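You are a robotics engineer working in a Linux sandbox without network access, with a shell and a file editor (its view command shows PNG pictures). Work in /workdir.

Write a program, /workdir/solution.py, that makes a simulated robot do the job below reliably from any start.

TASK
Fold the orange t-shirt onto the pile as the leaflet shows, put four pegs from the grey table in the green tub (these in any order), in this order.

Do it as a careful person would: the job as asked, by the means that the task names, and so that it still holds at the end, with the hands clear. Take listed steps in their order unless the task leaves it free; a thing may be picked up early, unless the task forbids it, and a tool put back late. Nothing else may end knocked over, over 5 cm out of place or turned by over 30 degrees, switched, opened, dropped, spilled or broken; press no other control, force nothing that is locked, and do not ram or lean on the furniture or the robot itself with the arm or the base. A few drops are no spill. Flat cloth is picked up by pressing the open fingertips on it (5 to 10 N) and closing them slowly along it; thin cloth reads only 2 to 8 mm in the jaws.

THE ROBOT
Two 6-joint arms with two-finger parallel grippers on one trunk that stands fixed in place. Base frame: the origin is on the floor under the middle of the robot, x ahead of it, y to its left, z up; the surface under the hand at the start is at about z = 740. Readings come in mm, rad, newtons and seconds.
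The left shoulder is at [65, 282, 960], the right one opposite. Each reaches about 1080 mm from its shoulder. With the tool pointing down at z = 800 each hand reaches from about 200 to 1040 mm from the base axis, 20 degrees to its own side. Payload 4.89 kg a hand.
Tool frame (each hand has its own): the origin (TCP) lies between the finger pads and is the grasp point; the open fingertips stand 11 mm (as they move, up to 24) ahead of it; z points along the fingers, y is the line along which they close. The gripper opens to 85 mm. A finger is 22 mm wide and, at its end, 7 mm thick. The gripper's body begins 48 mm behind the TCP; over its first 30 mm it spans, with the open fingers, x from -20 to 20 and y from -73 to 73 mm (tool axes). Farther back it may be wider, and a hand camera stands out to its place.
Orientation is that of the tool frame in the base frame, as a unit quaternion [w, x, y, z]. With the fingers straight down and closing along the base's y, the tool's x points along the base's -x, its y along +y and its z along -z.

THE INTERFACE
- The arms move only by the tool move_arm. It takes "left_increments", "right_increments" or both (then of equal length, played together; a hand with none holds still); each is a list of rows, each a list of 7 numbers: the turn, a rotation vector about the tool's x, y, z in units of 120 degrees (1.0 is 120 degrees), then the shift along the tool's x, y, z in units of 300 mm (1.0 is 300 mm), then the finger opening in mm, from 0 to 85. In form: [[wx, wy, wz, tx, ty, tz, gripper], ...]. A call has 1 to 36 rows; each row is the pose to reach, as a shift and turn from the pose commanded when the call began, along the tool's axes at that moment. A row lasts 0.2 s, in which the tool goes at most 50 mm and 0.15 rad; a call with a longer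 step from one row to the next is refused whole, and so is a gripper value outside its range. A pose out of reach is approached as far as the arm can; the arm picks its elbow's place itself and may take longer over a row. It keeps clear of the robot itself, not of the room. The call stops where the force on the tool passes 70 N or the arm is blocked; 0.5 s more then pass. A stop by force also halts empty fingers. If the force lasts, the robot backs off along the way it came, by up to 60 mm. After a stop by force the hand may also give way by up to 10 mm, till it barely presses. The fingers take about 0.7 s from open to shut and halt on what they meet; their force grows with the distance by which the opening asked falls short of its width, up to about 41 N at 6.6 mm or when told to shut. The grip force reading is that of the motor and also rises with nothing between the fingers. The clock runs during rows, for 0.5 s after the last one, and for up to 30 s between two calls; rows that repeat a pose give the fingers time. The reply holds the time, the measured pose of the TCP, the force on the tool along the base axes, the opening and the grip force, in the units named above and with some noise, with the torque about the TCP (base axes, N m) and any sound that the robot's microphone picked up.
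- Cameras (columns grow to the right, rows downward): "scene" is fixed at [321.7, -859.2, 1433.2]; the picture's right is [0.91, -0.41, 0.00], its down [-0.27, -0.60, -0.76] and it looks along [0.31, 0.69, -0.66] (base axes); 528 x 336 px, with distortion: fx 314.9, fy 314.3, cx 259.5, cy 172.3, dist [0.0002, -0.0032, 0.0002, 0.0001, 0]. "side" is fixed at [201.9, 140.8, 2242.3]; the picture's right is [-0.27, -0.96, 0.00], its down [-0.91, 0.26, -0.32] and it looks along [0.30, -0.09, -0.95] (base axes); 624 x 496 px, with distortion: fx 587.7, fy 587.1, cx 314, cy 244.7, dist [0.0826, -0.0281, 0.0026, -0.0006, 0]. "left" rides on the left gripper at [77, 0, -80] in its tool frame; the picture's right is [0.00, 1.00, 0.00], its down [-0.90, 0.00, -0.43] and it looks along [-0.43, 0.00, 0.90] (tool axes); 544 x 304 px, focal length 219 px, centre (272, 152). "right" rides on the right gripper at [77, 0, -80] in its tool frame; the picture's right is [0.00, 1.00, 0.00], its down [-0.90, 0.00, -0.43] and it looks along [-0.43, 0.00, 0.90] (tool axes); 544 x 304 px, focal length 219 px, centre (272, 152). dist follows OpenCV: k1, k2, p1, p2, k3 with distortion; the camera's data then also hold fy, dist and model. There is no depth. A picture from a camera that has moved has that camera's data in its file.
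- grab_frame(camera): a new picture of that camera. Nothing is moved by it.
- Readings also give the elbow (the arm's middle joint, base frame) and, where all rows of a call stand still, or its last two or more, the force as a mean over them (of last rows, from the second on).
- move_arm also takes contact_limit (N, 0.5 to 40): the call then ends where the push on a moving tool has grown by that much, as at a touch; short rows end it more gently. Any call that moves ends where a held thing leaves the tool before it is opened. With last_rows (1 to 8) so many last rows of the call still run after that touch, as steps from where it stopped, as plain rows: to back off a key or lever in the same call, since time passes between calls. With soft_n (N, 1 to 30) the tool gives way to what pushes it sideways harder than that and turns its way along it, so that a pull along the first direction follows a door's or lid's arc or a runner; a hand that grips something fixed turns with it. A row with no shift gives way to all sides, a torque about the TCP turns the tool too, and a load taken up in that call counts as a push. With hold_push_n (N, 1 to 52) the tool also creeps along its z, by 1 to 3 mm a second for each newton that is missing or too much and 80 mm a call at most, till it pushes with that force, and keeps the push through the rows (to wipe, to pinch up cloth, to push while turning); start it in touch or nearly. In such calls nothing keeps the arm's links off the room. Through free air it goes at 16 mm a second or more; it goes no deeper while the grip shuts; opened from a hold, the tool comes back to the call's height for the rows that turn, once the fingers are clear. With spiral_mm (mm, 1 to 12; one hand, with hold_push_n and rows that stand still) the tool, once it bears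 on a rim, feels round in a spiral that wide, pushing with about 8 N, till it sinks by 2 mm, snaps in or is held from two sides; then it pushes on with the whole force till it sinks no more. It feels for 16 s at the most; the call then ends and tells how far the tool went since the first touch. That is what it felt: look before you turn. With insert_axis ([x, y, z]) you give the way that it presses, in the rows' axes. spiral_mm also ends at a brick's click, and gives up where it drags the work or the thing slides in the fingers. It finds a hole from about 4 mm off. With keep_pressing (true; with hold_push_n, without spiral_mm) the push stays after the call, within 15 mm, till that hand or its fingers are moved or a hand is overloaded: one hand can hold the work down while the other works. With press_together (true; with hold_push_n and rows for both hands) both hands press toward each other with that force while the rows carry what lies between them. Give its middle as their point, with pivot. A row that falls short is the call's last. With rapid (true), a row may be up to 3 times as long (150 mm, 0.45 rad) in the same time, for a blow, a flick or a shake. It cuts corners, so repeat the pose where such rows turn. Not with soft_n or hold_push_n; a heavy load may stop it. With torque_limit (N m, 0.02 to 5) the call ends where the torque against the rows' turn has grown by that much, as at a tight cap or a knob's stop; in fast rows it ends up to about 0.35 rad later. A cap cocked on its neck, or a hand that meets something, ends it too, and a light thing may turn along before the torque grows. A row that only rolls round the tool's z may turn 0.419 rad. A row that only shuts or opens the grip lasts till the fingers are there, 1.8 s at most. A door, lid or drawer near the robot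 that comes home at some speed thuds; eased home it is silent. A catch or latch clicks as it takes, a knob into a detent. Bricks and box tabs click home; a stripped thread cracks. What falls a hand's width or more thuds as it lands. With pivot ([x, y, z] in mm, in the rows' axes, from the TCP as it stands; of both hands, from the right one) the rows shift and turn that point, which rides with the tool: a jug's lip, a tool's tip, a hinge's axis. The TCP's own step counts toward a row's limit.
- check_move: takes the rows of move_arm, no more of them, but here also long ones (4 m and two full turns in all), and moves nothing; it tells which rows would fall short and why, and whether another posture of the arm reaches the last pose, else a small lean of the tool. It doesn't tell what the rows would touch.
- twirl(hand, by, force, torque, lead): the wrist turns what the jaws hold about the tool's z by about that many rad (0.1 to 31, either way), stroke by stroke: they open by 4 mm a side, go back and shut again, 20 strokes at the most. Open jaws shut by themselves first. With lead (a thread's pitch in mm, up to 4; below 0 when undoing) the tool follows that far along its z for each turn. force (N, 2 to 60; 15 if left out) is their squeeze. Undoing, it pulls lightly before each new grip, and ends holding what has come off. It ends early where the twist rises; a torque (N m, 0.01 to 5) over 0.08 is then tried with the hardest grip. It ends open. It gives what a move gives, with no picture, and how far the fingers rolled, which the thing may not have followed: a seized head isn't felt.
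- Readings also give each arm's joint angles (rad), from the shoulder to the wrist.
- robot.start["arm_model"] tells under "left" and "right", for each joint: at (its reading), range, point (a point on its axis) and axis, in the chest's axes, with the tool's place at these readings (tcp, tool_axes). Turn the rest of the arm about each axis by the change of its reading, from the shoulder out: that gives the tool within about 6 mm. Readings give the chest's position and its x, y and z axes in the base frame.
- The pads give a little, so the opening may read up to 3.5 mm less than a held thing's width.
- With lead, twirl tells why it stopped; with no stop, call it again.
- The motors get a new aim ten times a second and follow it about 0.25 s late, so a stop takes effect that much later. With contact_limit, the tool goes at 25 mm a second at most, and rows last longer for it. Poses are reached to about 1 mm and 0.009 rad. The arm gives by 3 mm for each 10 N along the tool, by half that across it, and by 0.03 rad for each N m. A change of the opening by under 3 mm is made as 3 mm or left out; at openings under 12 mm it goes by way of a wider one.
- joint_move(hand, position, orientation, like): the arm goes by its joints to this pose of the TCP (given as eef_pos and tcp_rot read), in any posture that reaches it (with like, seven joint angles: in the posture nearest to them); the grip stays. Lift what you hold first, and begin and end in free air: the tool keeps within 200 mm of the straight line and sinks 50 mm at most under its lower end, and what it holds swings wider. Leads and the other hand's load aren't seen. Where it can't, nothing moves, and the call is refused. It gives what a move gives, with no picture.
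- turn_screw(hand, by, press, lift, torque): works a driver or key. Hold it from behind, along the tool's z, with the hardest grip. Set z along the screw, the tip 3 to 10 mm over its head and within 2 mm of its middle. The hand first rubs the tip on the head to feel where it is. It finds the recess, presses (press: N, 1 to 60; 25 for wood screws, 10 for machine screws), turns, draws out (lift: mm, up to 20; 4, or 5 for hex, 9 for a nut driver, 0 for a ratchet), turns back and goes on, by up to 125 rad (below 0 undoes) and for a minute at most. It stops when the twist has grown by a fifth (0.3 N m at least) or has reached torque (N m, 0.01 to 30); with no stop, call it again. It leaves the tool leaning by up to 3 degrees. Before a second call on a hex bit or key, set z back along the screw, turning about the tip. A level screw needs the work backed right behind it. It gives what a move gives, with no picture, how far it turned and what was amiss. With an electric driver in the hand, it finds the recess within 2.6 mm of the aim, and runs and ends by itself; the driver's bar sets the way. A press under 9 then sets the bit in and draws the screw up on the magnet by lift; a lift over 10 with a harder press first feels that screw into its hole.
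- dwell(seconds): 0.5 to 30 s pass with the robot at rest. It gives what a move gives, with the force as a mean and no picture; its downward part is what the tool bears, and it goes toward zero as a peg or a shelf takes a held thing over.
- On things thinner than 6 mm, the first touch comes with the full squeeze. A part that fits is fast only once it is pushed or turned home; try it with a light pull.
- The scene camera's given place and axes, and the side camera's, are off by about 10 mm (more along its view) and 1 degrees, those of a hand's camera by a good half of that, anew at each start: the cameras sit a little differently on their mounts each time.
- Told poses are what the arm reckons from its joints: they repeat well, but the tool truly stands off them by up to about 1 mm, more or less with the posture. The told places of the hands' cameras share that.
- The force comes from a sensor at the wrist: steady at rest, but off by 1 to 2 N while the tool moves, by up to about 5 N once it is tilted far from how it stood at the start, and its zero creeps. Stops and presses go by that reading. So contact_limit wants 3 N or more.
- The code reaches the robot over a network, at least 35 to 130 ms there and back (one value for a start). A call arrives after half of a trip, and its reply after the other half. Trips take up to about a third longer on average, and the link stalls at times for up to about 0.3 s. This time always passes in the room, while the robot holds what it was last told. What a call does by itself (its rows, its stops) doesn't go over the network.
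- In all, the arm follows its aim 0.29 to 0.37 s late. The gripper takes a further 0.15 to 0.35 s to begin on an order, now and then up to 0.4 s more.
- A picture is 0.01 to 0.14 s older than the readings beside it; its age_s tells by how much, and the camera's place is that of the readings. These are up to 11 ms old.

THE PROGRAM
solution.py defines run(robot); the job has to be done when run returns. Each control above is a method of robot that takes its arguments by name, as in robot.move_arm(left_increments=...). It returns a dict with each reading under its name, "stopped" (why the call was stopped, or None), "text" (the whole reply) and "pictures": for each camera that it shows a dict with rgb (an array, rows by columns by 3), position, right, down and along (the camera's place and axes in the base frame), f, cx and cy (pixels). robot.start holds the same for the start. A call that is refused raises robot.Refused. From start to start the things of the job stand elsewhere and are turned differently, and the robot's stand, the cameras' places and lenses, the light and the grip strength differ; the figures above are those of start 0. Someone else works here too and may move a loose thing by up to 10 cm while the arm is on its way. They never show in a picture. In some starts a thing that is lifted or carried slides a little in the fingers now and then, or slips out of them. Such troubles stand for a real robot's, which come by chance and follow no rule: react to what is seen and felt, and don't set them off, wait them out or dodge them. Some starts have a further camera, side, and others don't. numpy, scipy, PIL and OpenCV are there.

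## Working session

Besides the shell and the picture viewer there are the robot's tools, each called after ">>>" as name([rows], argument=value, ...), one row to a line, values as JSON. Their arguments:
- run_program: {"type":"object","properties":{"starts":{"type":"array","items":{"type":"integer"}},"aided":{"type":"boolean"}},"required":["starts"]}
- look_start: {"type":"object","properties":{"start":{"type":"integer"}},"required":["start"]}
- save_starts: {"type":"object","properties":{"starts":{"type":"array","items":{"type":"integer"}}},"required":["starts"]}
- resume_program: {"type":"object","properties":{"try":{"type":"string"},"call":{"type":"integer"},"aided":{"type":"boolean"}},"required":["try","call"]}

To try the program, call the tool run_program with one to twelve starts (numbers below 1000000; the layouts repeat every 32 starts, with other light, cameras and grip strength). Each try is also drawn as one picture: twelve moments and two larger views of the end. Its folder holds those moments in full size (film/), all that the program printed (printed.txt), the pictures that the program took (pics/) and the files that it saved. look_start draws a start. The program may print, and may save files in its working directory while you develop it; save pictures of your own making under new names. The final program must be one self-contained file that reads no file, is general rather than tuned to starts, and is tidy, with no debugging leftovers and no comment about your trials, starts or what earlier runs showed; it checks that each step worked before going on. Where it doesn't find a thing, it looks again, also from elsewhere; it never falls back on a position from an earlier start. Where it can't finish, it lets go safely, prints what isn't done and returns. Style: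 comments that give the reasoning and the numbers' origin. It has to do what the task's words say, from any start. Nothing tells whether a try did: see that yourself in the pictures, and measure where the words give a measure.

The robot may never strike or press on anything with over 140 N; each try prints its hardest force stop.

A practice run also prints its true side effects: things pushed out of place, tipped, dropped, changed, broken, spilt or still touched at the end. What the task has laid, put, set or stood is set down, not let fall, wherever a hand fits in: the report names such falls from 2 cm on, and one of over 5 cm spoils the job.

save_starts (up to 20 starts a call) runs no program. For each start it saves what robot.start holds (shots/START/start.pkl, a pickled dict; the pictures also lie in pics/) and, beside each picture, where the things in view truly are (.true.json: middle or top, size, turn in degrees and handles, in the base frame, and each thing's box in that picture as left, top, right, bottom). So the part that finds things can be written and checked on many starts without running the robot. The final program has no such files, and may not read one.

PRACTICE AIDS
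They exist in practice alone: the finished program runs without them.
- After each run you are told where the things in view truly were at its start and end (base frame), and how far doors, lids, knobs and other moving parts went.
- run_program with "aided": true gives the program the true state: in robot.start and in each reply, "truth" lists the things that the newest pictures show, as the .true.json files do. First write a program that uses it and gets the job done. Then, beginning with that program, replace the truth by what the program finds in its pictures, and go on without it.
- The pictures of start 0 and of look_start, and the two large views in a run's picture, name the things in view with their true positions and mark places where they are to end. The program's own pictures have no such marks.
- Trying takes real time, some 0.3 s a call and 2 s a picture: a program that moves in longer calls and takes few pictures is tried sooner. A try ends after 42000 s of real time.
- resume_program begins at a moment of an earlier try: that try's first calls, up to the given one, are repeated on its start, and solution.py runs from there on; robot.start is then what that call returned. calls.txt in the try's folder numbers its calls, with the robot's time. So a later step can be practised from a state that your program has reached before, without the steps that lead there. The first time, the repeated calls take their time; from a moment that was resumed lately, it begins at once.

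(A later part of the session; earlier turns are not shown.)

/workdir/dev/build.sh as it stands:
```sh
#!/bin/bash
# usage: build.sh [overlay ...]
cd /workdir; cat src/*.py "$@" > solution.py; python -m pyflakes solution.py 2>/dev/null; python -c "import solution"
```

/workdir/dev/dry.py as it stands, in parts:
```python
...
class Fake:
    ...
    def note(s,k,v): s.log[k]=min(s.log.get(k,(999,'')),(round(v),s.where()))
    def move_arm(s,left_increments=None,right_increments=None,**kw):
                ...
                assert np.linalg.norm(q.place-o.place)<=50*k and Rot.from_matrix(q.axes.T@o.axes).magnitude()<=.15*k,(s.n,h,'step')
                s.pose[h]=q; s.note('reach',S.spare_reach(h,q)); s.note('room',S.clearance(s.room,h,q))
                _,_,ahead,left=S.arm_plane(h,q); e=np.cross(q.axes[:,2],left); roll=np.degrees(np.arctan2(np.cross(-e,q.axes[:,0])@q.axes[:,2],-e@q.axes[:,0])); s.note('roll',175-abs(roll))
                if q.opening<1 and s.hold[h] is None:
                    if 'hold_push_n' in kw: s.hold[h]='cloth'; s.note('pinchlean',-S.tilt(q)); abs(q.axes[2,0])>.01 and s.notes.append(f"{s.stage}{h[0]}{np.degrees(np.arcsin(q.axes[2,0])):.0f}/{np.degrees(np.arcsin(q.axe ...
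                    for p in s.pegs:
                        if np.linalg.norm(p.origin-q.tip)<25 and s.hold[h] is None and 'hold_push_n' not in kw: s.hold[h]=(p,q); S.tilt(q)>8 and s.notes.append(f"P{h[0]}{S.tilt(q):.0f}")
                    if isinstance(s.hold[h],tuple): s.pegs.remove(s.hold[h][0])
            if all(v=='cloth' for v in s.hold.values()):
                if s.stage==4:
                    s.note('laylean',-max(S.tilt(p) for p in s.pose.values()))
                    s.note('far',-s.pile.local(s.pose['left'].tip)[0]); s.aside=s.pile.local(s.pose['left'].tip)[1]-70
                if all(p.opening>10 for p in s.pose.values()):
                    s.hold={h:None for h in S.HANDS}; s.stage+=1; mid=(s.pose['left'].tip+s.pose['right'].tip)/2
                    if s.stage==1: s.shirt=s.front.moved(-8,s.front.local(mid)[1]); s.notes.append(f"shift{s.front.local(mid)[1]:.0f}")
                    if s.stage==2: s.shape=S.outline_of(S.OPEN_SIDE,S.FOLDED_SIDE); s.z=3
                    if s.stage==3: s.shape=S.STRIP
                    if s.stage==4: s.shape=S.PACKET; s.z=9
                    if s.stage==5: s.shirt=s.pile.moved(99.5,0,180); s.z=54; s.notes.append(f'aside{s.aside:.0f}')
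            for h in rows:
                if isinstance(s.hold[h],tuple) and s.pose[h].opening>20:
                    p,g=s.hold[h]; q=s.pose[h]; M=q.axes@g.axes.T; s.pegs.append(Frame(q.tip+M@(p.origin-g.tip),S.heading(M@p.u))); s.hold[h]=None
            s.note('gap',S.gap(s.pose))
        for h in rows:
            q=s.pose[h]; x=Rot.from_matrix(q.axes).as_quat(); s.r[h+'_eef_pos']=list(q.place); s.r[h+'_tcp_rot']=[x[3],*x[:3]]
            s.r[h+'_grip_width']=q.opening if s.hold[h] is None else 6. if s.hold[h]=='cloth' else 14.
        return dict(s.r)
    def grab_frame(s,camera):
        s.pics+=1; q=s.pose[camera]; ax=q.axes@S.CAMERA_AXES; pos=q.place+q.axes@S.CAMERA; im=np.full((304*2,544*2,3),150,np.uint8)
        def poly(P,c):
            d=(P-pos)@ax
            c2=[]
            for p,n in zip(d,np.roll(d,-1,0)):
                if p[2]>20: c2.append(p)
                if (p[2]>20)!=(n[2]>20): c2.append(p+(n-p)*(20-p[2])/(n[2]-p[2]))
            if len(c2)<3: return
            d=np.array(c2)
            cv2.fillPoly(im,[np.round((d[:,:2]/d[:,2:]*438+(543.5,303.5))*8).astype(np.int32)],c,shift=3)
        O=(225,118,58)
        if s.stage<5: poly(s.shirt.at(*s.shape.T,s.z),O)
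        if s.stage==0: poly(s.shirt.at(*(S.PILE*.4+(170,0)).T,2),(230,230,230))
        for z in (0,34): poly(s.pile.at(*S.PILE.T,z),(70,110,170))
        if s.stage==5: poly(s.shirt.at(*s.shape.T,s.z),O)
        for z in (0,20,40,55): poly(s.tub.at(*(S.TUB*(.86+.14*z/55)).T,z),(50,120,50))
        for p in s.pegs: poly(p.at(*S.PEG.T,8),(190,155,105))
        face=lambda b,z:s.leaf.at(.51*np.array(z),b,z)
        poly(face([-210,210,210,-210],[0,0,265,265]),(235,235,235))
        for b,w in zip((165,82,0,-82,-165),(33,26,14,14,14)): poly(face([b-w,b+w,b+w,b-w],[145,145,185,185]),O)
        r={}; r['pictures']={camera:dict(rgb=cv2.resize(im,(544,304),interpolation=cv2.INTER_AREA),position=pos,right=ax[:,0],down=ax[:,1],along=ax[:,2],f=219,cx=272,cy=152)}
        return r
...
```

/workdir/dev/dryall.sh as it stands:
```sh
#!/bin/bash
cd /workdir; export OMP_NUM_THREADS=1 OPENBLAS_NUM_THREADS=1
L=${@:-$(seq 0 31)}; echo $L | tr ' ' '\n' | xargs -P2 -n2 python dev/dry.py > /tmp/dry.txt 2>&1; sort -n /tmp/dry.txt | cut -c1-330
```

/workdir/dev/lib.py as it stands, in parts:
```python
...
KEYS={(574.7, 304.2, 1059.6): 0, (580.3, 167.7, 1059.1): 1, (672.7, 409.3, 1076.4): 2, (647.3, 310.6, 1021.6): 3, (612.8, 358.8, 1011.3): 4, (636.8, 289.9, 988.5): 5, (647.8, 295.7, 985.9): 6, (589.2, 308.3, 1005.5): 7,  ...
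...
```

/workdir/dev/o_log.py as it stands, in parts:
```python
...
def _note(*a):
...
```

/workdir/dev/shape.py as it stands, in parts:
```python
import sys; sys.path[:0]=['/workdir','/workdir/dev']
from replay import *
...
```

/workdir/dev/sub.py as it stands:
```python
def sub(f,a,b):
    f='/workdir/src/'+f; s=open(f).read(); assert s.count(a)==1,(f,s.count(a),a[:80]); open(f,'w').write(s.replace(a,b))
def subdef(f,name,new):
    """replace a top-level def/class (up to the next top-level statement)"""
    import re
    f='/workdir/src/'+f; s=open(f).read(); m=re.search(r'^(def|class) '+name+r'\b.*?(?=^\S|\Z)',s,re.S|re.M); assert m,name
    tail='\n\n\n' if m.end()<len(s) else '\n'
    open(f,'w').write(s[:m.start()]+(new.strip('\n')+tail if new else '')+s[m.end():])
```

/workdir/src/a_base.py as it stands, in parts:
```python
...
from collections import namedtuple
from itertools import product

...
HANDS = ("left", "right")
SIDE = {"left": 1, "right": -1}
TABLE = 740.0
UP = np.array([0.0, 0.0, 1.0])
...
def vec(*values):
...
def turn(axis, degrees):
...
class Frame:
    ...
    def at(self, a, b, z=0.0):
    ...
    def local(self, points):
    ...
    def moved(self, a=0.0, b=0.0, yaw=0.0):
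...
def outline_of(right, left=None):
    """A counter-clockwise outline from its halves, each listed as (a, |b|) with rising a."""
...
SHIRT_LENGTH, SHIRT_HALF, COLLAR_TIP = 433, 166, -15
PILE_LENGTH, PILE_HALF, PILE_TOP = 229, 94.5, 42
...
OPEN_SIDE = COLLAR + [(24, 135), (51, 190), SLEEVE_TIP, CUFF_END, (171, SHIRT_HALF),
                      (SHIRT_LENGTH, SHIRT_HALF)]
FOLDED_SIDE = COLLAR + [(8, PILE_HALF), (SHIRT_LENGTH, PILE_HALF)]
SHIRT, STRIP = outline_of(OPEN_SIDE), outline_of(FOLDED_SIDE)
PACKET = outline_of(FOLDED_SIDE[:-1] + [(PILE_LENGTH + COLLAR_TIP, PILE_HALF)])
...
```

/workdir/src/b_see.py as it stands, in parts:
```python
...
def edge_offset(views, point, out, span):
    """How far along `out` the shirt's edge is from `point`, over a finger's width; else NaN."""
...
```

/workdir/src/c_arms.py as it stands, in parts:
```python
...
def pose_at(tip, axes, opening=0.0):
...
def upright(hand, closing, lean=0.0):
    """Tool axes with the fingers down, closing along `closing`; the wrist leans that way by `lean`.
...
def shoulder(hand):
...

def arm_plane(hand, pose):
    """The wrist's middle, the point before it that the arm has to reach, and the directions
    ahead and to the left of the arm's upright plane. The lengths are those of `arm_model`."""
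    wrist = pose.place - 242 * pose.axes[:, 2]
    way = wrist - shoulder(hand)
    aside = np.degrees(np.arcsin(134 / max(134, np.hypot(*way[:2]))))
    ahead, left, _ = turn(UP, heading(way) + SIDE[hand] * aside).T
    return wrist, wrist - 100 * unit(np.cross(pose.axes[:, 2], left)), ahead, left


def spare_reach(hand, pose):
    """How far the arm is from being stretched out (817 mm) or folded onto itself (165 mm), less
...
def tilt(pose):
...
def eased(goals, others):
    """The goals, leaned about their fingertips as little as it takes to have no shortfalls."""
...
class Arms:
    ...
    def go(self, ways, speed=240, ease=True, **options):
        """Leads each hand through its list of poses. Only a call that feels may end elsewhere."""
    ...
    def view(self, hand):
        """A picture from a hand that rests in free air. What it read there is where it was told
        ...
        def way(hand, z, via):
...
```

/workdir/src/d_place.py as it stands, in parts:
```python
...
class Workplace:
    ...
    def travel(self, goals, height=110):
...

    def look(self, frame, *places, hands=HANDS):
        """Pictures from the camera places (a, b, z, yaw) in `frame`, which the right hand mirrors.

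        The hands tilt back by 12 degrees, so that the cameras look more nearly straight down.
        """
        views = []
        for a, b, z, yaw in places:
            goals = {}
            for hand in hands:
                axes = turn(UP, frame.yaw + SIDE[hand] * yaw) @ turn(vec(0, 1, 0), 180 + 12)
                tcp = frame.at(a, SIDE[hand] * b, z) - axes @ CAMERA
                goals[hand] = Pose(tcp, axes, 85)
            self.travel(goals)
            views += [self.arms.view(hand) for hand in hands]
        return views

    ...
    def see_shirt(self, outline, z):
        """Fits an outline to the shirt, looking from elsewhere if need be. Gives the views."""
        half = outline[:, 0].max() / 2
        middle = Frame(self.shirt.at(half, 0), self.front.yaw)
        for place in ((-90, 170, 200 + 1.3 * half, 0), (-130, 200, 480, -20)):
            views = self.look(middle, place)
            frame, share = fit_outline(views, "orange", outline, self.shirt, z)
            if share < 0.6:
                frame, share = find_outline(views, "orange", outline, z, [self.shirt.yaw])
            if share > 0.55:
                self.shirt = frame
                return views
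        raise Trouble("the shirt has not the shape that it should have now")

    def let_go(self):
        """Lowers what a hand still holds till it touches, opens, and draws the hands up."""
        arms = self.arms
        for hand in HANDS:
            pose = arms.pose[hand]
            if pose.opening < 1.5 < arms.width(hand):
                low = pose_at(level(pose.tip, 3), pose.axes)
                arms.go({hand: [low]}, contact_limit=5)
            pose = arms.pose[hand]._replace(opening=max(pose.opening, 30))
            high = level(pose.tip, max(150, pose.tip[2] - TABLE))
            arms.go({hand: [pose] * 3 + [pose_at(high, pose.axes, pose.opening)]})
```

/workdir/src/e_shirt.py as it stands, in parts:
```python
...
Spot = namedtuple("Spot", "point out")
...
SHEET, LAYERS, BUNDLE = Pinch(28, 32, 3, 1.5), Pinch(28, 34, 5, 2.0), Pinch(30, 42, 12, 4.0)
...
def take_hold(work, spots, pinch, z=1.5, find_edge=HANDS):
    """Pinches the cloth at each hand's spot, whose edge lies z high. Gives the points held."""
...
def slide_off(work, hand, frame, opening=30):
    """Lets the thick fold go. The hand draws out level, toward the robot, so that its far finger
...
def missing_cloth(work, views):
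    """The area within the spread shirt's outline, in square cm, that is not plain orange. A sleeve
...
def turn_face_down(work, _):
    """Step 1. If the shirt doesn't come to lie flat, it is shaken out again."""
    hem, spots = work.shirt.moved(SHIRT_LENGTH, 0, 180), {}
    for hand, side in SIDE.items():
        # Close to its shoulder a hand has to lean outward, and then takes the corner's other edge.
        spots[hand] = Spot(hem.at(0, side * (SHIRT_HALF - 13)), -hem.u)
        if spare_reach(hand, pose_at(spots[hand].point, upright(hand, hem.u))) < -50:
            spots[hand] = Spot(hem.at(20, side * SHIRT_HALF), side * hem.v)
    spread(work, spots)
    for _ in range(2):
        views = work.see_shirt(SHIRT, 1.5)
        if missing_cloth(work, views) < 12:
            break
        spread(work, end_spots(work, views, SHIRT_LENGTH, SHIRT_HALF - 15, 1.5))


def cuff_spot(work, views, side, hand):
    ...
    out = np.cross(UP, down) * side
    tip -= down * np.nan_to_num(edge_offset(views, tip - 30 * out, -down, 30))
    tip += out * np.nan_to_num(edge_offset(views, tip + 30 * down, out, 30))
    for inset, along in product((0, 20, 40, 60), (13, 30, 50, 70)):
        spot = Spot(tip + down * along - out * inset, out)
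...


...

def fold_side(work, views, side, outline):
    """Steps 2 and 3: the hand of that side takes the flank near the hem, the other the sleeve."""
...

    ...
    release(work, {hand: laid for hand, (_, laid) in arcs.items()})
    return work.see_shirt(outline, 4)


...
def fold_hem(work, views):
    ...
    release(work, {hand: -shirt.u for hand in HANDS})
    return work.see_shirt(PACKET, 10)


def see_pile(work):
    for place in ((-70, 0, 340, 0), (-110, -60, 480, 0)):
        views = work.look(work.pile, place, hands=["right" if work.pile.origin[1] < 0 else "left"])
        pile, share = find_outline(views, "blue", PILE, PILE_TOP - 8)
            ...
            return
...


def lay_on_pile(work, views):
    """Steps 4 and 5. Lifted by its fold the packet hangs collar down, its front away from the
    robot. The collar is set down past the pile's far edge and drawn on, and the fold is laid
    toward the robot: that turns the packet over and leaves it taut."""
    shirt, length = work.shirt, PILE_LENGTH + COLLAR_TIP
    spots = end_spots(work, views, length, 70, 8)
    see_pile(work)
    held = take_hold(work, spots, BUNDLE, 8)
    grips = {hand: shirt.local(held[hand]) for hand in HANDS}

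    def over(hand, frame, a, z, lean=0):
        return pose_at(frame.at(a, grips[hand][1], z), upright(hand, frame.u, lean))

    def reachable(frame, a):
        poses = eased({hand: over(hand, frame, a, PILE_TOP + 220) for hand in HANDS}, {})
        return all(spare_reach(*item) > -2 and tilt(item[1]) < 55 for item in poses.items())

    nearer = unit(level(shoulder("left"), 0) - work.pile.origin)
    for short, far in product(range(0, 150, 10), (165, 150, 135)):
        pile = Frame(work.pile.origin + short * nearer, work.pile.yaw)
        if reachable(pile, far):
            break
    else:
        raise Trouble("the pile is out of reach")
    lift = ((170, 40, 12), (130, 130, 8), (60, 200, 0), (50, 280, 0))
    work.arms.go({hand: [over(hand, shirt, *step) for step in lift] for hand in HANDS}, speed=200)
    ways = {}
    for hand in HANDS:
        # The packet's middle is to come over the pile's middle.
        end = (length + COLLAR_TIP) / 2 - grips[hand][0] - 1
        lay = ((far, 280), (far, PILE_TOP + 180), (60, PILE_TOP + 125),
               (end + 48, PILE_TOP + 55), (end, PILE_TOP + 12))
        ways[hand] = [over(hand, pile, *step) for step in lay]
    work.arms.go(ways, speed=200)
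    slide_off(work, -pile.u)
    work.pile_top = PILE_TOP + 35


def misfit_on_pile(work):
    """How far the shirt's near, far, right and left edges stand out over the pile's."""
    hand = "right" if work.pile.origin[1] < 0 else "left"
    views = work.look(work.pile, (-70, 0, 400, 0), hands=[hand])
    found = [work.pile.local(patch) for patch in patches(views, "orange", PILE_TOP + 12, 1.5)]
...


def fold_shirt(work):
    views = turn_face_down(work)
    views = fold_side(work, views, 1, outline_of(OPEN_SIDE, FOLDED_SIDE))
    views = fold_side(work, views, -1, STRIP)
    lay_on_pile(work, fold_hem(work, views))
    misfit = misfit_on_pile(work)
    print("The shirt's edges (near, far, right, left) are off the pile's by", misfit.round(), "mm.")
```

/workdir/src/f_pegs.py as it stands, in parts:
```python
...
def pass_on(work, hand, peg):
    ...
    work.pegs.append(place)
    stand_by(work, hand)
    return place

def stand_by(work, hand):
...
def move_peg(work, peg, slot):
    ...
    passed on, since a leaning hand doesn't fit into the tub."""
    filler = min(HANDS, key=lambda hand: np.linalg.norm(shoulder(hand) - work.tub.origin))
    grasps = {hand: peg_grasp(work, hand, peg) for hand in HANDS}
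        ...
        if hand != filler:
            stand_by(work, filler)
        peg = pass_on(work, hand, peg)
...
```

```bash
cd /workdir; python - <<'E'
import sys; sys.path.insert(0,'dev')
from sub import *
sub('e_shirt.py','missing_cloth(work, views) < 12','missing_cloth(work, views) < 25')
sub('e_shirt.py','''    tip -= down * np.nan_to_num(edge_offset(views, tip - 30 * out, -down, 30))
    tip += out * np.nan_to_num(edge_offset(views, tip + 30 * down, out, 30))
''','''    if np.isnan(edge_offset(views, tip + 30 * down, out, 30)):
        # The sleeve is turned over, so it is taken at the fold that makes its outer edge.
        tip, down, out = work.shirt.at(85, side * 205, 3), work.shirt.u, side * work.shirt.v
    else:
        tip -= down * np.nan_to_num(edge_offset(views, tip - 30 * out, -down, 30))
    tip += out * np.nan_to_num(edge_offset(views, tip + 30 * down, out, 50))
''')
sub('e_shirt.py','def fold_side(work, views, side, outline):','def fold_side(work, views, side):')
sub('e_shirt.py','''    return work.see_shirt(outline, 4)
''','')
sub('e_shirt.py','''    return work.see_shirt(PACKET, 10)
''','')
subdef('e_shirt.py','end_spots','''
def end_spots(work, views, a, b, z, hands=HANDS):
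    """For each hand a spot on the shirt's far edge, which is near `a`, b from the middle."""
    spots, u = {}, work.shirt.u
    for hand in hands:
        point = work.shirt.at(a, SIDE[hand] * b, z)
        spots[hand] = Spot(point + u * np.nan_to_num(edge_offset(views, point, u, 30)), u)
    return spots
''')
subdef('e_shirt.py','lay_on_pile','''
def lay_on_pile(work, views):
    """Steps 4 and 5. Lifted by its fold the packet hangs collar down, its front away from the
    robot. The collar is set down past the pile's far edge and drawn on, and the fold is laid
    toward the robot: that turns the packet over and leaves it taut."""
    see_pile(work)
    shirt, pile, length = work.shirt, work.pile, PILE_LENGTH + COLLAR_TIP

    def over(hand, b, frame, a, z, lean=0):
        return pose_at(frame.at(a, b, z), upright(hand, frame.u, lean))

    def both_reach(a):
        poses = {hand: over(hand, 70 * SIDE[hand], pile, a, PILE_TOP + 220) for hand in HANDS}
        return all(spare_reach(hand, pose) > -2 and tilt(pose) < 55
                   for hand, pose in eased(poses, {}).items())

    # Two hands keep the fold stretched. Where only one reaches, it takes the fold's middle.
    far = next(filter(both_reach, (165, 150, 135)), None)
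    if far:
        spots = end_spots(work, views, length, 70, 8)
    else:
        far, hand = 165, nearer_hand(pile)
        spots = end_spots(work, views, length, 0, 8, [hand])
        work.stand_by(*(other for other in HANDS if other != hand))
    grips = {hand: shirt.local(point) for hand, point in take_hold(work, spots, BUNDLE, 8).items()}
    lift = ((170, 40, 12), (130, 130, 8), (60, 200, 0), (50, 280, 0))
    work.arms.go({hand: [over(hand, b, shirt, *step) for step in lift]
                  for hand, (_, b, _) in grips.items()}, speed=200)
    ways = {}
    for hand, (a, b, _) in grips.items():
        # The packet's middle is to come over the pile's middle.
        end = (length + COLLAR_TIP) / 2 - a + 2
        lay = ((far, 280), (far, PILE_TOP + 180), (60, PILE_TOP + 125),
               (end + 48, PILE_TOP + 55), (end, PILE_TOP + 12))
        ways[hand] = [over(hand, b, pile, *step) for step in lay]
    work.arms.go(ways, speed=200)
    # The hand on the pile's side goes first, as the other arm lies across its way.
    for hand in sorted(ways, key=lambda hand: hand != nearer_hand(pile)):
        slide_off(work, hand, pile)
    work.pile_top = PILE_TOP + 35
''')
sub('e_shirt.py','''hands=["right" if work.pile.origin[1] < 0 else "left"])''','''hands=[nearer_hand(work.pile)])''')
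sub('e_shirt.py','''    hand = "right" if work.pile.origin[1] < 0 else "left"
    views = work.look(work.pile, (-70, 0, 400, 0), hands=[hand])''','''    work.stand_by(*HANDS)
    views = work.look(work.pile, (-70, 0, 400, 0), hands=[nearer_hand(work.pile)])''')
subdef('e_shirt.py','fold_shirt','''
def fold_shirt(work):
    """Before each step the shirt must show the outline that the last step was to give it."""
    for outline, z, step in ((SHIRT, 1.5, turn_face_down),
                             (SHIRT, 1.5, partial(fold_side, side=1)),
                             (outline_of(OPEN_SIDE, FOLDED_SIDE), 4, partial(fold_side, side=-1)),
                             (STRIP, 4, fold_hem),
                             (PACKET, 10, lay_on_pile)):
        for tries_left in (2, 1, 0):
            try:
                step(work, work.see_shirt(outline, z))
                break
            except Miss as miss:
                if not tries_left:
                    raise
                print(f"Looking again, because {miss}.")
    misfit = misfit_on_pile(work)
    print("The shirt's edges (near, far, right, left) are off the pile's by", misfit.round(), "mm.")
''')
sub('a_base.py','from itertools import product','from functools import partial\nfrom itertools import product')
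sub('c_arms.py','''def arm_plane(hand, pose):''','''def nearer_hand(frame):
    return min(HANDS, key=lambda hand: np.linalg.norm(shoulder(hand) - frame.origin))


def arm_plane(hand, pose):''')
sub('d_place.py','''    def look(self, frame''','''    def stand_by(self, *hands):
        """Takes hands out of the way, each to its own side."""
        self.travel({hand: pose_at(self.front.at(150, SIDE[hand] * 380, 220),
                                   upright(hand, self.front.v), 60) for hand in hands})

    def look(self, frame''')
subdef('f_pegs.py','stand_by','')
sub('f_pegs.py','''    stand_by(work, hand)
    return place''','''    work.stand_by(hand)
    return place''')
sub('f_pegs.py','stand_by(work, filler)','work.stand_by(filler)')
sub('f_pegs.py','''            for hand in HANDS:
                stand_by(work, hand)
''','''            work.stand_by(*HANDS)
''')
sub('f_pegs.py','filler = min(HANDS, key=lambda hand: np.linalg.norm(shoulder(hand) - work.tub.origin))','filler = nearer_hand(work.tub)')
sub('d_place.py','''        half = outline[:, 0].max() / 2
''','''        half = outline[:, 0].max() / 2
''')
s=open('dev/dry.py').read()
s=s.replace("""            if all(v=='cloth' for v in s.hold.values()):
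                if s.stage==4:
                    s.note('laylean',-max(S.tilt(p) for p in s.pose.values()))
                    s.note('far',-s.pile.local(s.pose['left'].tip)[0]); s.aside=s.pile.local(s.pose['left'].tip)[1]-70
                if all(p.opening>10 for p in s.pose.values()):""","""            H=[h for h in S.HANDS if s.hold[h]=='cloth']
            if len(H)==2 or (H and s.stage==4):
                if s.stage==4:
                    s.note('laylean',-max(S.tilt(s.pose[h]) for h in H))
                    s.note('far',-s.pile.local(s.pose['right'].tip)[0]); s.aside=len(H)
                if all(s.pose[h].opening>10 for h in H):""").replace("s.notes.append(f'aside{s.aside:.0f}')","s.aside==1 and s.notes.append('ONE')")
s=s.replace("if s.stage==0: poly(s.shirt.at(*(S.PILE*.4","if s.stage==0: poly(s.shirt.at(*(S.PILE*.4")
open('dev/dry.py','w').write(s)
E
dev/build.sh; time dev/dryall.sh 0 1 2 6 11 26 31 12
```

```text
0 112 {} shift35 2r1/4 Pr10 []
1 112 {'roll': (11, 'lay_on_pi.slide_off')} 0r11/-1 shift0 2l-1/3 2r5/4 Pr10 []
2 122 {} shift-0 Pl15 []
6 112 {'roll': (11, 'lay_on_pi.slide_off')} 0r6/-3 shift-20 2r3/4 Pr15 []
11 112 {'roll': (15, 'lay_on_pi.slide_off')} 0r17/3 shift7 2l14/-2 2r5/5 ONE []
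12 137 {} shift25 ['Not all pegs are in the tub: 3 went in and 0 lie on the table.']
26 112 {} shift-35 2l-3/2 2r4/4 ONE Pr10 []
31 113 {} shift0 2l7/1 2r3/8 ONE []
real	1m17.223s
user	2m20.669s
sys	0m1.807s
```

```bash
cd /workdir; cat >> dev/o_log.py <<'E'
_misfit0 = misfit_on_pile
def misfit_on_pile(work):
    g = work.robot.grab_frame; last = {}
    class R:
        def __getattr__(s, k): return getattr(work.robot, k)
        def grab_frame(s, **k): last["r"] = r = g(**k); return r
    work.arms.robot = R()
    try:
        m = _misfit0(work)
    finally:
        work.arms.robot = work.robot
    _note("PILE", work.pile.origin.round(1), round(work.pile.yaw, 1), "misfit", m.round())
    for t in last["r"].get("truth", []):
        if "shirt" in t["name"]: _note("TRUTH", t)
    _oblique(work)
    return m
def _oblique(work):
    try:
        work.stand_by(*HANDS)
        for hand, d in (("left", vec(0, 1, 0)),):
            axes = turn(np.cross(UP, d), 50) @ np.c_[d, np.cross(-UP, d), -UP]
            work.travel({hand: pose_at(work.pile.origin + d * 215 + UP * 45, axes, 85)}); work.arms.view(hand)
    except Trouble as t: _note("no oblique", t)
E
python - <<'E'
import sys; sys.path.insert(0,'/workdir/dev')
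import lib; print(list(lib.KEYS.items())[:2])
open('/workdir/dev/o_var.py','w').write('''

_KEYS = %r
_ONE, _DRAG = (0, 8), (16, 19)
_lay0 = lay_on_pile
def lay_on_pile(work, views):
    global TABLE
    p = work.robot.start["left_eef_pos"]; L = min(_KEYS.items(), key=lambda k: np.linalg.norm(np.subtract(k[0][:2], p[:2])))[1]
    import builtins
    if L in _ONE:
        globals()["filter"] = lambda f, x: iter(())
    if L not in _DRAG:
        return _lay0(work, views)
    see0 = see_pile; true = {}
    def see(work):
        see0(work); true["p"] = work.pile; work.pile = work.pile.moved(0, 75)
    globals()["see_pile"] = see
    _lay0(work, views); pile = work.pile = true["p"]
    work.stand_by(*HANDS)
    V = work.look(pile, (-70, 40, 400, 0), hands=["right"])
    point = pile.at(0, 75 - 94, PILE_TOP + 10); off = np.nan_to_num(edge_offset(V, point, -pile.v, 30)); point = point - pile.v * off
    TABLE += PILE_TOP - 2
    room = work.room; work.room = lambda *a, **k: cKDTree([[0, 0, 0]])
    held = take_hold(work, {"right": Spot(point, -pile.v)}, BUNDLE, 10)
    pose = work.arms.pose["right"]; d = -pile.v * (pile.local(held["right"])[1] + 94.5 - 30)
    work.arms.go({"right": [pose_at(pose.tip + UP * 8 + d * f, pose.axes) for f in (0.1, 1)]}, speed=80)
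    slide_off(work, "right", pile.moved(0, 0, 90))
    TABLE -= PILE_TOP - 2; work.room = room
''' % ({k:v for k,v in lib.KEYS.items()},))
E
cp src/a_base.py /tmp/; dev/build.sh dev/o_log.py dev/o_var.py; dev/dryall.sh 0 16; rm -f log.txt
```

```text
[((574.7, 304.2, 1059.6), 0), ((580.3, 167.7, 1059.1), 1)]
0 114 {} shift35 2r1/4 ONE Pr10 []
16 54 {} shift-0 1l2/-4 2r1/4 3r-12/2 ONE ["Looking again, because the shirt's edge is not where it was.", 'The shirt is not on the pile and the pegs are not in the tub: the pile is not to be seen.']
```

>>> run_program(starts=[0,8,16,19,11,26,31,1,2,6,10,24], aided=true)

```text
start 0: the program ran to its end; ended at 320 s after 181 calls; force stops 0; side effects: none; picture: runs/014_start0/film.png
truly, at the start (base frame, mm): orange t-shirt middle [646.0, -35.0, 742.0], its own corners (two of the hem, then the upper outer ends) [[408.0, 121.0, 742.0], [423.0, -211.0, 742.0], [771.0, -281.0, 744.0], [750.0, 218.0, 750.0]], the middle of its top edge [848.0, -26.0, 742.0], 100% lying open; peg middle [995.0, -328.0, 748.0], turned 30.0 degrees; green tub top [535.0, 443.0, 743.0], turned 143.0 degrees; peg middle [914.0, 477.0, 748.0], turned -174.0 degrees; peg middle [780.0, 233.0, 748.0], turned -106.0 degrees; peg middle [372.0, -478.0, 748.0], turned 87.0 degrees; green tub middle [535.0, 443.0, 767.0], turned 143.0 degrees; folded t-shirt middle [559.0, -394.0, 771.0], turned -73.0 degrees; folded t-shirt middle [562.0, -398.0, 750.0], turned -75.0 degrees
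truly, at the end (base frame, mm): orange t-shirt middle [582.0, -383.0, 802.0], its own corners (two of the hem, then the upper outer ends) [[652.0, -310.0, 783.0], [638.0, -429.0, 785.0], [632.0, -318.0, 798.0], [657.0, -405.0, 793.0]], the middle of its top edge [666.0, -347.0, 779.0], 23% lying open; peg middle [551.0, 463.0, 752.0], turned -36.0 degrees; green tub top [538.0, 446.0, 743.0], turned 143.0 degrees; peg middle [530.0, 435.0, 752.0], turned 143.0 degrees; peg middle [556.0, 433.0, 768.0], turned 13.0 degrees; peg middle [524.0, 461.0, 768.0], turned -172.0 degrees; leaflet middle [1060.0, -17.0, 873.0], turned -86.0 degrees
The shirt's edges (near, far, right, left) are off the pile's by [-16.  49.  -9.  -6.] mm.
The shirt is on the pile and the pegs are in the tub.

start 8: the program ran to its end; ended at 333 s after 191 calls; force stops 0; side effects: none; picture: runs/014_start8/film.png
truly, at the start (base frame, mm): orange t-shirt middle [604.0, -5.0, 742.0], its own corners (two of the hem, then the upper outer ends) [[364.0, 150.0, 742.0], [381.0, -183.0, 742.0], [731.0, -251.0, 743.0], [706.0, 253.0, 743.0]], the middle of its top edge [807.0, 5.0, 742.0], 100% lying open; peg middle [932.0, -349.0, 748.0], turned -156.0 degrees; green tub top [497.0, 339.0, 743.0], turned -161.0 degrees; peg middle [1030.0, 251.0, 748.0], turned -153.0 degrees; peg middle [833.0, -508.0, 748.0], turned -121.0 degrees; peg middle [806.0, 350.0, 748.0], turned -86.0 degrees; green tub middle [497.0, 339.0, 767.0], turned -161.0 degrees; folded t-shirt middle [536.0, -444.0, 771.0], turned -98.0 degrees; folded t-shirt middle [533.0, -458.0, 750.0], turned -101.0 degrees
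truly, at the end (base frame, mm): orange t-shirt middle [561.0, -446.0, 801.0], its own corners (two of the hem, then the upper outer ends) [[644.0, -379.0, 791.0], [652.0, -504.0, 776.0], [650.0, -424.0, 783.0], [640.0, -472.0, 792.0]], the middle of its top edge [653.0, -446.0, 784.0], 23% lying open; peg middle [502.0, 321.0, 752.0], turned 18.0 degrees; green tub top [497.0, 339.0, 743.0], turned -161.0 degrees; peg middle [492.0, 355.0, 752.0], turned -161.0 degrees; peg middle [475.0, 336.0, 768.0], turned 70.0 degrees; peg middle [516.0, 346.0, 768.0], turned -117.0 degrees; leaflet middle [1039.0, -25.0, 873.0], turned -97.0 degrees
The shirt's edges (near, far, right, left) are off the pile's by [ -8.  31. -14. -14.] mm.
The shirt is on the pile and the pegs are in the tub.

start 16: the program ran to its end; ended at 375 s after 228 calls; force stops 0; side effects: none; picture: runs/014_start16/film.png
truly, at the start (base frame, mm): orange t-shirt middle [678.0, 89.0, 742.0], its own corners (two of the hem, then the upper outer ends) [[435.0, 239.0, 742.0], [459.0, -93.0, 742.0], [811.0, -154.0, 743.0], [774.0, 349.0, 743.0]], the middle of its top edge [880.0, 104.0, 742.0], 100% lying open; peg middle [889.0, -479.0, 748.0], turned -160.0 degrees; green tub top [601.0, 555.0, 743.0], turned -101.0 degrees; peg middle [901.0, 486.0, 748.0], turned 14.0 degrees; peg middle [554.0, -522.0, 748.0], turned 62.0 degrees; peg middle [772.0, 471.0, 748.0], turned -129.0 degrees; folded t-shirt middle [662.0, -306.0, 771.0], turned -68.0 degrees; folded t-shirt middle [664.0, -314.0, 750.0], turned -71.0 degrees; green tub middle [601.0, 555.0, 767.0], turned -101.0 degrees
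truly, at the end (base frame, mm): orange t-shirt middle [644.0, -293.0, 785.0], its own corners (two of the hem, then the upper outer ends) [[688.0, -204.0, 761.0], [741.0, -312.0, 786.0], [668.0, -232.0, 786.0], [705.0, -308.0, 795.0]], the middle of its top edge [762.0, -246.0, 782.0], 30% lying open; peg middle [622.0, 553.0, 752.0], turned 78.0 degrees; green tub top [602.0, 555.0, 743.0], turned -102.0 degrees; peg middle [588.0, 559.0, 752.0], turned -102.0 degrees; peg middle [596.0, 533.0, 768.0], turned 128.0 degrees; peg middle [609.0, 573.0, 768.0], turned 123.0 degrees; leaflet middle [1065.0, 178.0, 873.0], turned -94.0 degrees
The shirt's edges (near, far, right, left) are off the pile's by [  3.   8. -12.  15.] mm.
The shirt is on the pile and the pegs are in the tub.

start 19: the program ran to its end; ended at 355 s after 201 calls; force stops 0; side effects: none; picture: runs/014_start19/film.png
truly, at the start (base frame, mm): orange t-shirt middle [603.0, 28.0, 742.0], its own corners (two of the hem, then the upper outer ends) [[365.0, 185.0, 742.0], [379.0, -148.0, 742.0], [728.0, -219.0, 743.0], [707.0, 285.0, 743.0]], the middle of its top edge [806.0, 37.0, 742.0], 100% lying open; peg middle [514.0, -556.0, 748.0], turned -49.0 degrees; green tub top [498.0, 394.0, 743.0], turned -125.0 degrees; peg middle [970.0, -511.0, 748.0], turned 8.0 degrees; peg middle [982.0, 395.0, 748.0], turned 135.0 degrees; peg middle [747.0, 420.0, 748.0], turned 161.0 degrees; folded t-shirt middle [568.0, -348.0, 771.0], turned -85.0 degrees; folded t-shirt middle [570.0, -353.0, 750.0], turned -88.0 degrees; green tub middle [498.0, 394.0, 767.0], turned -125.0 degrees
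truly, at the end (base frame, mm): orange t-shirt middle [555.0, -331.0, 784.0], its own corners (two of the hem, then the upper outer ends) [[626.0, -261.0, 761.0], [644.0, -382.0, 786.0], [591.0, -288.0, 782.0], [612.0, -360.0, 793.0]], the middle of its top edge [683.0, -324.0, 777.0], 31% lying open; peg middle [515.0, 380.0, 752.0], turned -125.0 degrees; green tub top [499.0, 393.0, 743.0], turned -125.0 degrees; peg middle [487.0, 401.0, 752.0], turned -125.0 degrees; peg middle [484.0, 378.0, 768.0], turned -75.0 degrees; peg middle [512.0, 413.0, 768.0], turned -81.0 degrees; leaflet middle [988.0, -96.0, 873.0], turned -77.0 degrees
The shirt's edges (near, far, right, left) are off the pile's by [ -1.   8. -13.   9.] mm.
The shirt is on the pile and the pegs are in the tub.

start 11: the program ran to its end; ended at 56 s after 44 calls; force stops 0; side effects: none; picture: runs/014_start11/film.png
truly, at the start (base frame, mm): orange t-shirt middle [471.0, -229.0, 742.0], its own corners (two of the hem, then the upper outer ends) [[231.0, -75.0, 742.0], [249.0, -408.0, 742.0], [600.0, -474.0, 743.0], [571.0, 30.0, 743.0]], the middle of its top edge [674.0, -217.0, 742.0], 100% lying open; peg middle [885.0, 85.0, 748.0], turned -156.0 degrees; green tub top [447.0, 183.0, 743.0], turned 159.0 degrees; peg middle [314.0, 230.0, 748.0], turned 101.0 degrees; peg middle [761.0, -797.0, 748.0], turned -109.0 degrees; peg middle [642.0, -804.0, 748.0], turned 70.0 degrees; folded t-shirt middle [376.0, -688.0, 771.0], turned -102.0 degrees; green tub middle [447.0, 183.0, 767.0], turned 159.0 degrees; leaflet middle [831.0, -287.0, 873.0], turned -81.0 degrees; folded t-shirt middle [372.0, -700.0, 750.0], turned -104.0 degrees
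truly, at the end (base frame, mm): orange t-shirt middle [501.0, -248.0, 746.0], its own corners (two of the hem, then the upper outer ends) [[655.0, -64.0, 753.0], [640.0, -382.0, 743.0], [409.0, -400.0, 753.0], [340.0, -35.0, 741.0]], the middle of its top edge [317.0, -299.0, 742.0], 82% lying open; peg middle [885.0, 85.0, 748.0], turned -156.0 degrees; green tub top [447.0, 183.0, 743.0], turned 159.0 degrees; peg middle [314.0, 230.0, 748.0], turned 101.0 degrees; peg middle [761.0, -797.0, 748.0], turned -109.0 degrees; peg middle [642.0, -804.0, 748.0], turned 70.0 degrees; green tub middle [447.0, 183.0, 767.0], turned 159.0 degrees
The shirt is not on the pile and the pegs are not in the tub: the shirt has not the shape that it should have now.

start 26: the program ran to its end; ended at 321 s after 180 calls; force stops 0; side effects: none; picture: runs/014_start26/film.png
truly, at the start (base frame, mm): orange t-shirt middle [656.0, -31.0, 742.0], its own corners (two of the hem, then the upper outer ends) [[422.0, 131.0, 742.0], [428.0, -201.0, 742.0], [775.0, -281.0, 743.0], [766.0, 223.0, 743.0]], the middle of its top edge [859.0, -28.0, 742.0], 100% lying open; peg middle [523.0, 408.0, 748.0], turned 104.0 degrees; green tub top [864.0, 349.0, 743.0], turned -171.0 degrees; peg middle [916.0, -358.0, 748.0], turned -105.0 degrees; peg middle [593.0, 227.0, 748.0], turned -179.0 degrees; peg middle [981.0, -570.0, 748.0], turned 175.0 degrees; folded t-shirt middle [690.0, -465.0, 771.0], turned -106.0 degrees; folded t-shirt middle [686.0, -472.0, 750.0], turned -109.0 degrees; green tub middle [864.0, 349.0, 767.0], turned -171.0 degrees
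truly, at the end (base frame, mm): orange t-shirt middle [712.0, -471.0, 799.0], its own corners (two of the hem, then the upper outer ends) [[823.0, -441.0, 778.0], [786.0, -561.0, 777.0], [789.0, -452.0, 795.0], [768.0, -525.0, 796.0]], the middle of its top edge [804.0, -488.0, 784.0], 26% lying open; peg middle [868.0, 331.0, 752.0], turned -170.0 degrees; green tub top [864.0, 350.0, 743.0], turned -171.0 degrees; peg middle [861.0, 367.0, 752.0], turned -169.0 degrees; peg middle [841.0, 347.0, 768.0], turned 60.0 degrees; peg middle [884.0, 354.0, 768.0], turned -125.0 degrees; leaflet middle [1091.0, -158.0, 873.0], turned -88.0 degrees
The shirt's edges (near, far, right, left) are off the pile's by [-20.  39.  10.  -7.] mm.
The shirt is on the pile and the pegs are in the tub.

start 31: the program ran to its end; ended at 317 s after 181 calls; force stops 0; side effects: none; picture: runs/014_start31/film.png
truly, at the start (base frame, mm): orange t-shirt middle [690.0, -26.0, 742.0], its own corners (two of the hem, then the upper outer ends) [[445.0, 121.0, 742.0], [473.0, -211.0, 742.0], [825.0, -267.0, 743.0], [783.0, 235.0, 743.0]], the middle of its top edge [892.0, -9.0, 742.0], 100% lying open; peg middle [762.0, 415.0, 748.0], turned 65.0 degrees; green tub top [599.0, 471.0, 743.0], turned 87.0 degrees; peg middle [892.0, -349.0, 748.0], turned -83.0 degrees; peg middle [903.0, 498.0, 748.0], turned 20.0 degrees; peg middle [970.0, -456.0, 748.0], turned -55.0 degrees; green tub middle [599.0, 471.0, 767.0], turned 87.0 degrees; folded t-shirt middle [685.0, -439.0, 771.0], turned -114.0 degrees; folded t-shirt middle [679.0, -441.0, 750.0], turned -116.0 degrees
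truly, at the end (base frame, mm): orange t-shirt middle [696.0, -450.0, 798.0], its own corners (two of the hem, then the upper outer ends) [[818.0, -448.0, 775.0], [740.0, -553.0, 791.0], [782.0, -436.0, 795.0], [740.0, -512.0, 799.0]], the middle of its top edge [782.0, -470.0, 792.0], 27% lying open; peg middle [618.0, 470.0, 752.0], turned 87.0 degrees; green tub top [600.0, 471.0, 743.0], turned 87.0 degrees; peg middle [583.0, 472.0, 752.0], turned -93.0 degrees; peg middle [595.0, 447.0, 768.0], turned -43.0 degrees; peg middle [601.0, 491.0, 768.0], turned -48.0 degrees; leaflet middle [1046.0, 61.0, 873.0], turned -96.0 degrees
The shirt's edges (near, far, right, left) are off the pile's by [-13.  13.  11.  -5.] mm.
The shirt is on the pile and the pegs are in the tub.

start 1: the program ran to its end; ended at 138 s after 86 calls; force stops 0; side effects: none; picture: runs/014_start1/film.png
truly, at the start (base frame, mm): orange t-shirt middle [521.0, -130.0, 742.0], its own corners (two of the hem, then the upper outer ends) [[281.0, 24.0, 742.0], [299.0, -308.0, 742.0], [649.0, -376.0, 743.0], [623.0, 128.0, 743.0]], the middle of its top edge [724.0, -119.0, 742.0], 100% lying open; peg middle [504.0, 470.0, 748.0], turned -23.0 degrees; green tub top [462.0, 285.0, 743.0], turned 52.0 degrees; peg middle [759.0, 192.0, 748.0], turned 170.0 degrees; peg middle [945.0, -542.0, 748.0], turned -14.0 degrees; peg middle [706.0, -484.0, 748.0], turned -162.0 degrees; green tub middle [462.0, 285.0, 767.0], turned 52.0 degrees; folded t-shirt middle [422.0, -546.0, 771.0], turned -81.0 degrees; folded t-shirt middle [424.0, -549.0, 750.0], turned -84.0 degrees
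truly, at the end (base frame, mm): orange t-shirt middle [426.0, -547.0, 796.0], its own corners (two of the hem, then the upper outer ends) [[494.0, -457.0, 791.0], [519.0, -588.0, 788.0], [474.0, -513.0, 796.0], [463.0, -583.0, 809.0]], the middle of its top edge [544.0, -525.0, 772.0], 30% lying open; peg middle [504.0, 470.0, 748.0], turned -23.0 degrees; green tub top [462.0, 285.0, 743.0], turned 52.0 degrees; peg middle [759.0, 192.0, 748.0], turned 170.0 degrees; peg middle [945.0, -542.0, 748.0], turned -14.0 degrees; peg middle [706.0, -484.0, 748.0], turned -162.0 degrees; folded t-shirt middle [422.0, -547.0, 771.0], turned -81.0 degrees; folded t-shirt middle [424.0, -549.0, 750.0], turned -84.0 degrees
The shirt is not on the pile and the pegs are not in the tub: a move ended early (stopped in row 22 (left hand): the arm was blocked (arm near the other arm); the commanded pose is now the measured one).

start 2: the program ran to its end; ended at 143 s after 86 calls; force stops 0; side effects: line tee is still touched; picture: runs/014_start2/film.png
truly, at the start (base frame, mm): orange t-shirt middle [513.0, -2.0, 742.0], its own corners (two of the hem, then the upper outer ends) [[281.0, 164.0, 742.0], [282.0, -169.0, 742.0], [628.0, -254.0, 743.0], [627.0, 250.0, 743.0]], the middle of its top edge [716.0, -2.0, 742.0], 100% lying open; peg middle [659.0, -370.0, 748.0], turned 27.0 degrees; peg middle [754.0, 523.0, 748.0], turned 157.0 degrees; peg middle [942.0, 390.0, 748.0], turned 10.0 degrees; peg middle [663.0, -514.0, 748.0], turned 87.0 degrees; green tub middle [461.0, 428.0, 767.0], turned 17.0 degrees; folded t-shirt middle [420.0, -458.0, 771.0], turned -99.0 degrees; folded t-shirt middle [417.0, -472.0, 750.0], turned -102.0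 degrees
truly, at the end (base frame, mm): orange t-shirt middle [408.0, -454.0, 792.0], its own corners (two of the hem, then the upper outer ends) [[507.0, -405.0, 789.0], [490.0, -520.0, 785.0], [476.0, -428.0, 789.0], [441.0, -507.0, 799.0]], the middle of its top edge [526.0, -466.0, 783.0], 31% lying open; peg middle [659.0, -370.0, 748.0], turned 27.0 degrees; peg middle [754.0, 523.0, 748.0], turned 157.0 degrees; peg middle [942.0, 390.0, 748.0], turned 10.0 degrees; peg middle [663.0, -514.0, 748.0], turned 87.0 degrees; folded t-shirt middle [420.0, -458.0, 771.0], turned -99.0 degrees; folded t-shirt middle [417.0, -472.0, 750.0], turned -102.0 degrees
The shirt is not on the pile and the pegs are not in the tub: a move ended early (stopped in row 11 (left hand): the arm was blocked (arm near the other arm); the commanded pose is now the measured one).
The hands could not be drawn clear: a move ended early (fell short).

start 6: the program ran to its end; ended at 63 s after 46 calls; force stops 0; side effects: none; picture: runs/014_start6/film.png
truly, at the start (base frame, mm): orange t-shirt middle [464.0, -46.0, 742.0], its own corners (two of the hem, then the upper outer ends) [[225.0, 110.0, 742.0], [240.0, -223.0, 742.0], [590.0, -293.0, 743.0], [567.0, 211.0, 743.0]], the middle of its top edge [667.0, -37.0, 742.0], 100% lying open; peg middle [654.0, 418.0, 748.0], turned 80.0 degrees; green tub top [398.0, 266.0, 743.0], turned -28.0 degrees; peg middle [937.0, -401.0, 748.0], turned -169.0 degrees; peg middle [938.0, 291.0, 748.0], turned -10.0 degrees; peg middle [795.0, -419.0, 748.0], turned -122.0 degrees; folded t-shirt middle [418.0, -466.0, 771.0], turned -82.0 degrees; folded t-shirt middle [420.0, -469.0, 750.0], turned -84.0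 degrees; green tub middle [398.0, 266.0, 767.0], turned -28.0 degrees; leaflet middle [809.0, -69.0, 873.0], turned -89.0 degrees
truly, at the end (base frame, mm): orange t-shirt middle [467.0, -62.0, 744.0], its own corners (two of the hem, then the upper outer ends) [[648.0, 105.0, 758.0], [667.0, -213.0, 755.0], [374.0, -316.0, 741.0], [349.0, 181.0, 741.0]], the middle of its top edge [274.0, -72.0, 742.0], 95% lying open; peg middle [654.0, 418.0, 748.0], turned 80.0 degrees; green tub top [398.0, 266.0, 743.0], turned -28.0 degrees; peg middle [937.0, -401.0, 748.0], turned -169.0 degrees; peg middle [938.0, 291.0, 748.0], turned -10.0 degrees; peg middle [795.0, -419.0, 748.0], turned -122.0 degrees; green tub middle [398.0, 266.0, 767.0], turned -28.0 degrees; folded t-shirt middle [418.0, -466.0, 771.0], turned -82.0 degrees
Looking again, because the shirt's edge is not where it was.
The shirt is not on the pile and the pegs are not in the tub: the shirt's edge is out of reach.

start 10: the program ran to its end; ended at 305 s after 181 calls; force stops 0; side effects: none; picture: runs/014_start10/film.png
truly, at the start (base frame, mm): orange t-shirt middle [671.0, -30.0, 742.0], its own corners (two of the hem, then the upper outer ends) [[431.0, 124.0, 742.0], [449.0, -208.0, 742.0], [799.0, -276.0, 743.0], [773.0, 228.0, 743.0]], the middle of its top edge [874.0, -19.0, 742.0], 100% lying open; peg middle [964.0, -315.0, 748.0], turned -115.0 degrees; green tub top [563.0, 263.0, 743.0], turned -76.0 degrees; peg middle [1008.0, -525.0, 748.0], turned -19.0 degrees; peg middle [636.0, 533.0, 748.0], turned 83.0 degrees; peg middle [915.0, 406.0, 748.0], turned 169.0 degrees; green tub middle [563.0, 263.0, 767.0], turned -76.0 degrees;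 folded t-shirt middle [585.0, -415.0, 771.0], turned -100.0 degrees; folded t-shirt middle [582.0, -428.0, 750.0], turned -102.0 degrees
truly, at the end (base frame, mm): orange t-shirt middle [575.0, -410.0, 791.0], its own corners (two of the hem, then the upper outer ends) [[687.0, -352.0, 790.0], [657.0, -487.0, 788.0], [635.0, -384.0, 787.0], [601.0, -462.0, 793.0]], the middle of its top edge [693.0, -412.0, 783.0], 31% lying open; peg middle [579.0, 273.0, 752.0], turned 105.0 degrees; green tub top [561.0, 268.0, 743.0], turned -76.0 degrees; peg middle [544.0, 266.0, 752.0], turned 105.0 degrees; peg middle [565.0, 245.0, 768.0], turned -26.0 degrees; peg middle [556.0, 289.0, 768.0], turned -31.0 degrees; leaflet middle [1088.0, 39.0, 873.0], turned -95.0 degrees
The shirt's edges (near, far, right, left) are off the pile's by [ 3.  3.  6. 16.] mm.
The shirt is on the pile and the pegs are in the tub.

start 24: the program ran to its end; ended at 152 s after 97 calls; force stops 0; side effects: none; picture: runs/014_start24/film.png
truly, at the start (base frame, mm): orange t-shirt middle [711.0, 131.0, 742.0], its own corners (two of the hem, then the upper outer ends) [[484.0, 303.0, 742.0], [476.0, -30.0, 742.0], [820.0, -124.0, 743.0], [832.0, 380.0, 743.0]], the middle of its top edge [914.0, 126.0, 742.0], 100% lying open; peg middle [953.0, -351.0, 748.0], turned 45.0 degrees; green tub top [688.0, 474.0, 743.0], turned 52.0 degrees; peg middle [897.0, 520.0, 748.0], turned -39.0 degrees; peg middle [1072.0, -309.0, 748.0], turned -143.0 degrees; peg middle [848.0, 648.0, 748.0], turned -62.0 degrees; green tub middle [688.0, 474.0, 767.0], turned 52.0 degrees
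truly, at the end (base frame, mm): orange t-shirt middle [680.0, 138.0, 746.0], its own corners (two of the hem, then the upper outer ends) [[908.0, 180.0, 759.0], [878.0, -18.0, 753.0], [529.0, -50.0, 742.0], [567.0, 203.0, 750.0]], the middle of its top edge [489.0, 196.0, 742.0], 73% lying open; peg middle [953.0, -351.0, 748.0], turned 45.0 degrees; green tub top [702.0, 488.0, 743.0], turned 48.0 degrees; peg middle [897.0, 520.0, 748.0], turned -39.0 degrees; peg middle [1072.0, -309.0, 748.0], turned -143.0 degrees; peg middle [848.0, 648.0, 748.0], turned -62.0 degrees; green tub middle [702.0, 488.0, 767.0], turned 48.0 degrees; folded t-shirt middle [646.0, -243.0, 771.0], turned -96.0 degrees; folded t-shirt middle [643.0, -257.0, 750.0], turned -99.0 degrees
Looking again, because the cloth won't be pinched.
The shirt is not on the pile and the pegs are not in the tub: the shirt has not the shape that it should have now.
```

```bash
cd /workdir; python dev/stages.py /tmp/t.png 014 2.2 11 6 24 1 2; for s in 0 8 16 19 26 31 10; do echo == $s; grep -E "PILE|TRUTH" runs/014_start$s/log.txt | cut -c1-420; done | head -12
```

```text
== 0
PILE [ 558.3 -392.7  740. ] 17.9 misfit [-16.  49.  -9.  -6.]
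TRUTH {'name': 'orange t-shirt', 'centre': [582.0, -383.0, 802.0], 'corners': [[701.0, -392.0, 782.0], [658.0, -298.0, 788.0], [469.0, -330.0, 793.0], [528.0, -493.0, 794.0]], 'top_z': 836.0, 'own_corners': [[652.0, -310.0, 783.0], [638.0, -429.0, 785.0], [632.0, -318.0, 798.0], [657.0, -405.0, 793.0]], 'lies_open': 0.23, 'neck': [666.0, -347.0, 779.0]}
TRUTH {'name': 'folded t-shirt', 'centre': [559.0, -394.0, 771.0], 'size': [189.0, 229.0, 21.0], 'yaw': -73.0, 'tilt': 0, 'foot_top_z': [761.0, 782.0]}
TRUTH {'name': 'folded t-shirt', 'centre': [562.0, -398.0, 750.0], 'size': [189.0, 229.0, 21.0], 'yaw': -75.0, 'tilt': 0, 'foot_top_z': [738.0, 762.0]}
== 8
PILE [ 534.8 -442.4  740. ] -7.3 misfit [ -8.  31. -14. -14.]
TRUTH {'name': 'orange t-shirt', 'centre': [561.0, -446.0, 801.0], 'corners': [[668.0, -387.0, 793.0], [475.0, -362.0, 790.0], [467.0, -516.0, 798.0], [653.0, -531.0, 808.0]], 'top_z': 832.0, 'own_corners': [[644.0, -379.0, 791.0], [652.0, -504.0, 776.0], [650.0, -424.0, 783.0], [640.0, -472.0, 792.0]], 'lies_open': 0.23, 'neck': [653.0, -446.0, 784.0]}
TRUTH {'name': 'folded t-shirt', 'centre': [536.0, -444.0, 771.0], 'size': [189.0, 229.0, 21.0], 'yaw': -98.0, 'tilt': 0, 'foot_top_z': [761.0, 782.0]}
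TRUTH {'name': 'folded t-shirt', 'centre': [533.0, -458.0, 750.0], 'size': [189.0, 229.0, 21.0], 'yaw': -101.0, 'tilt': 0, 'foot_top_z': [738.0, 762.0]}
== 16
PILE [ 661. -305.  740.] 22.3 misfit [  3.   8. -12.  15.]
```

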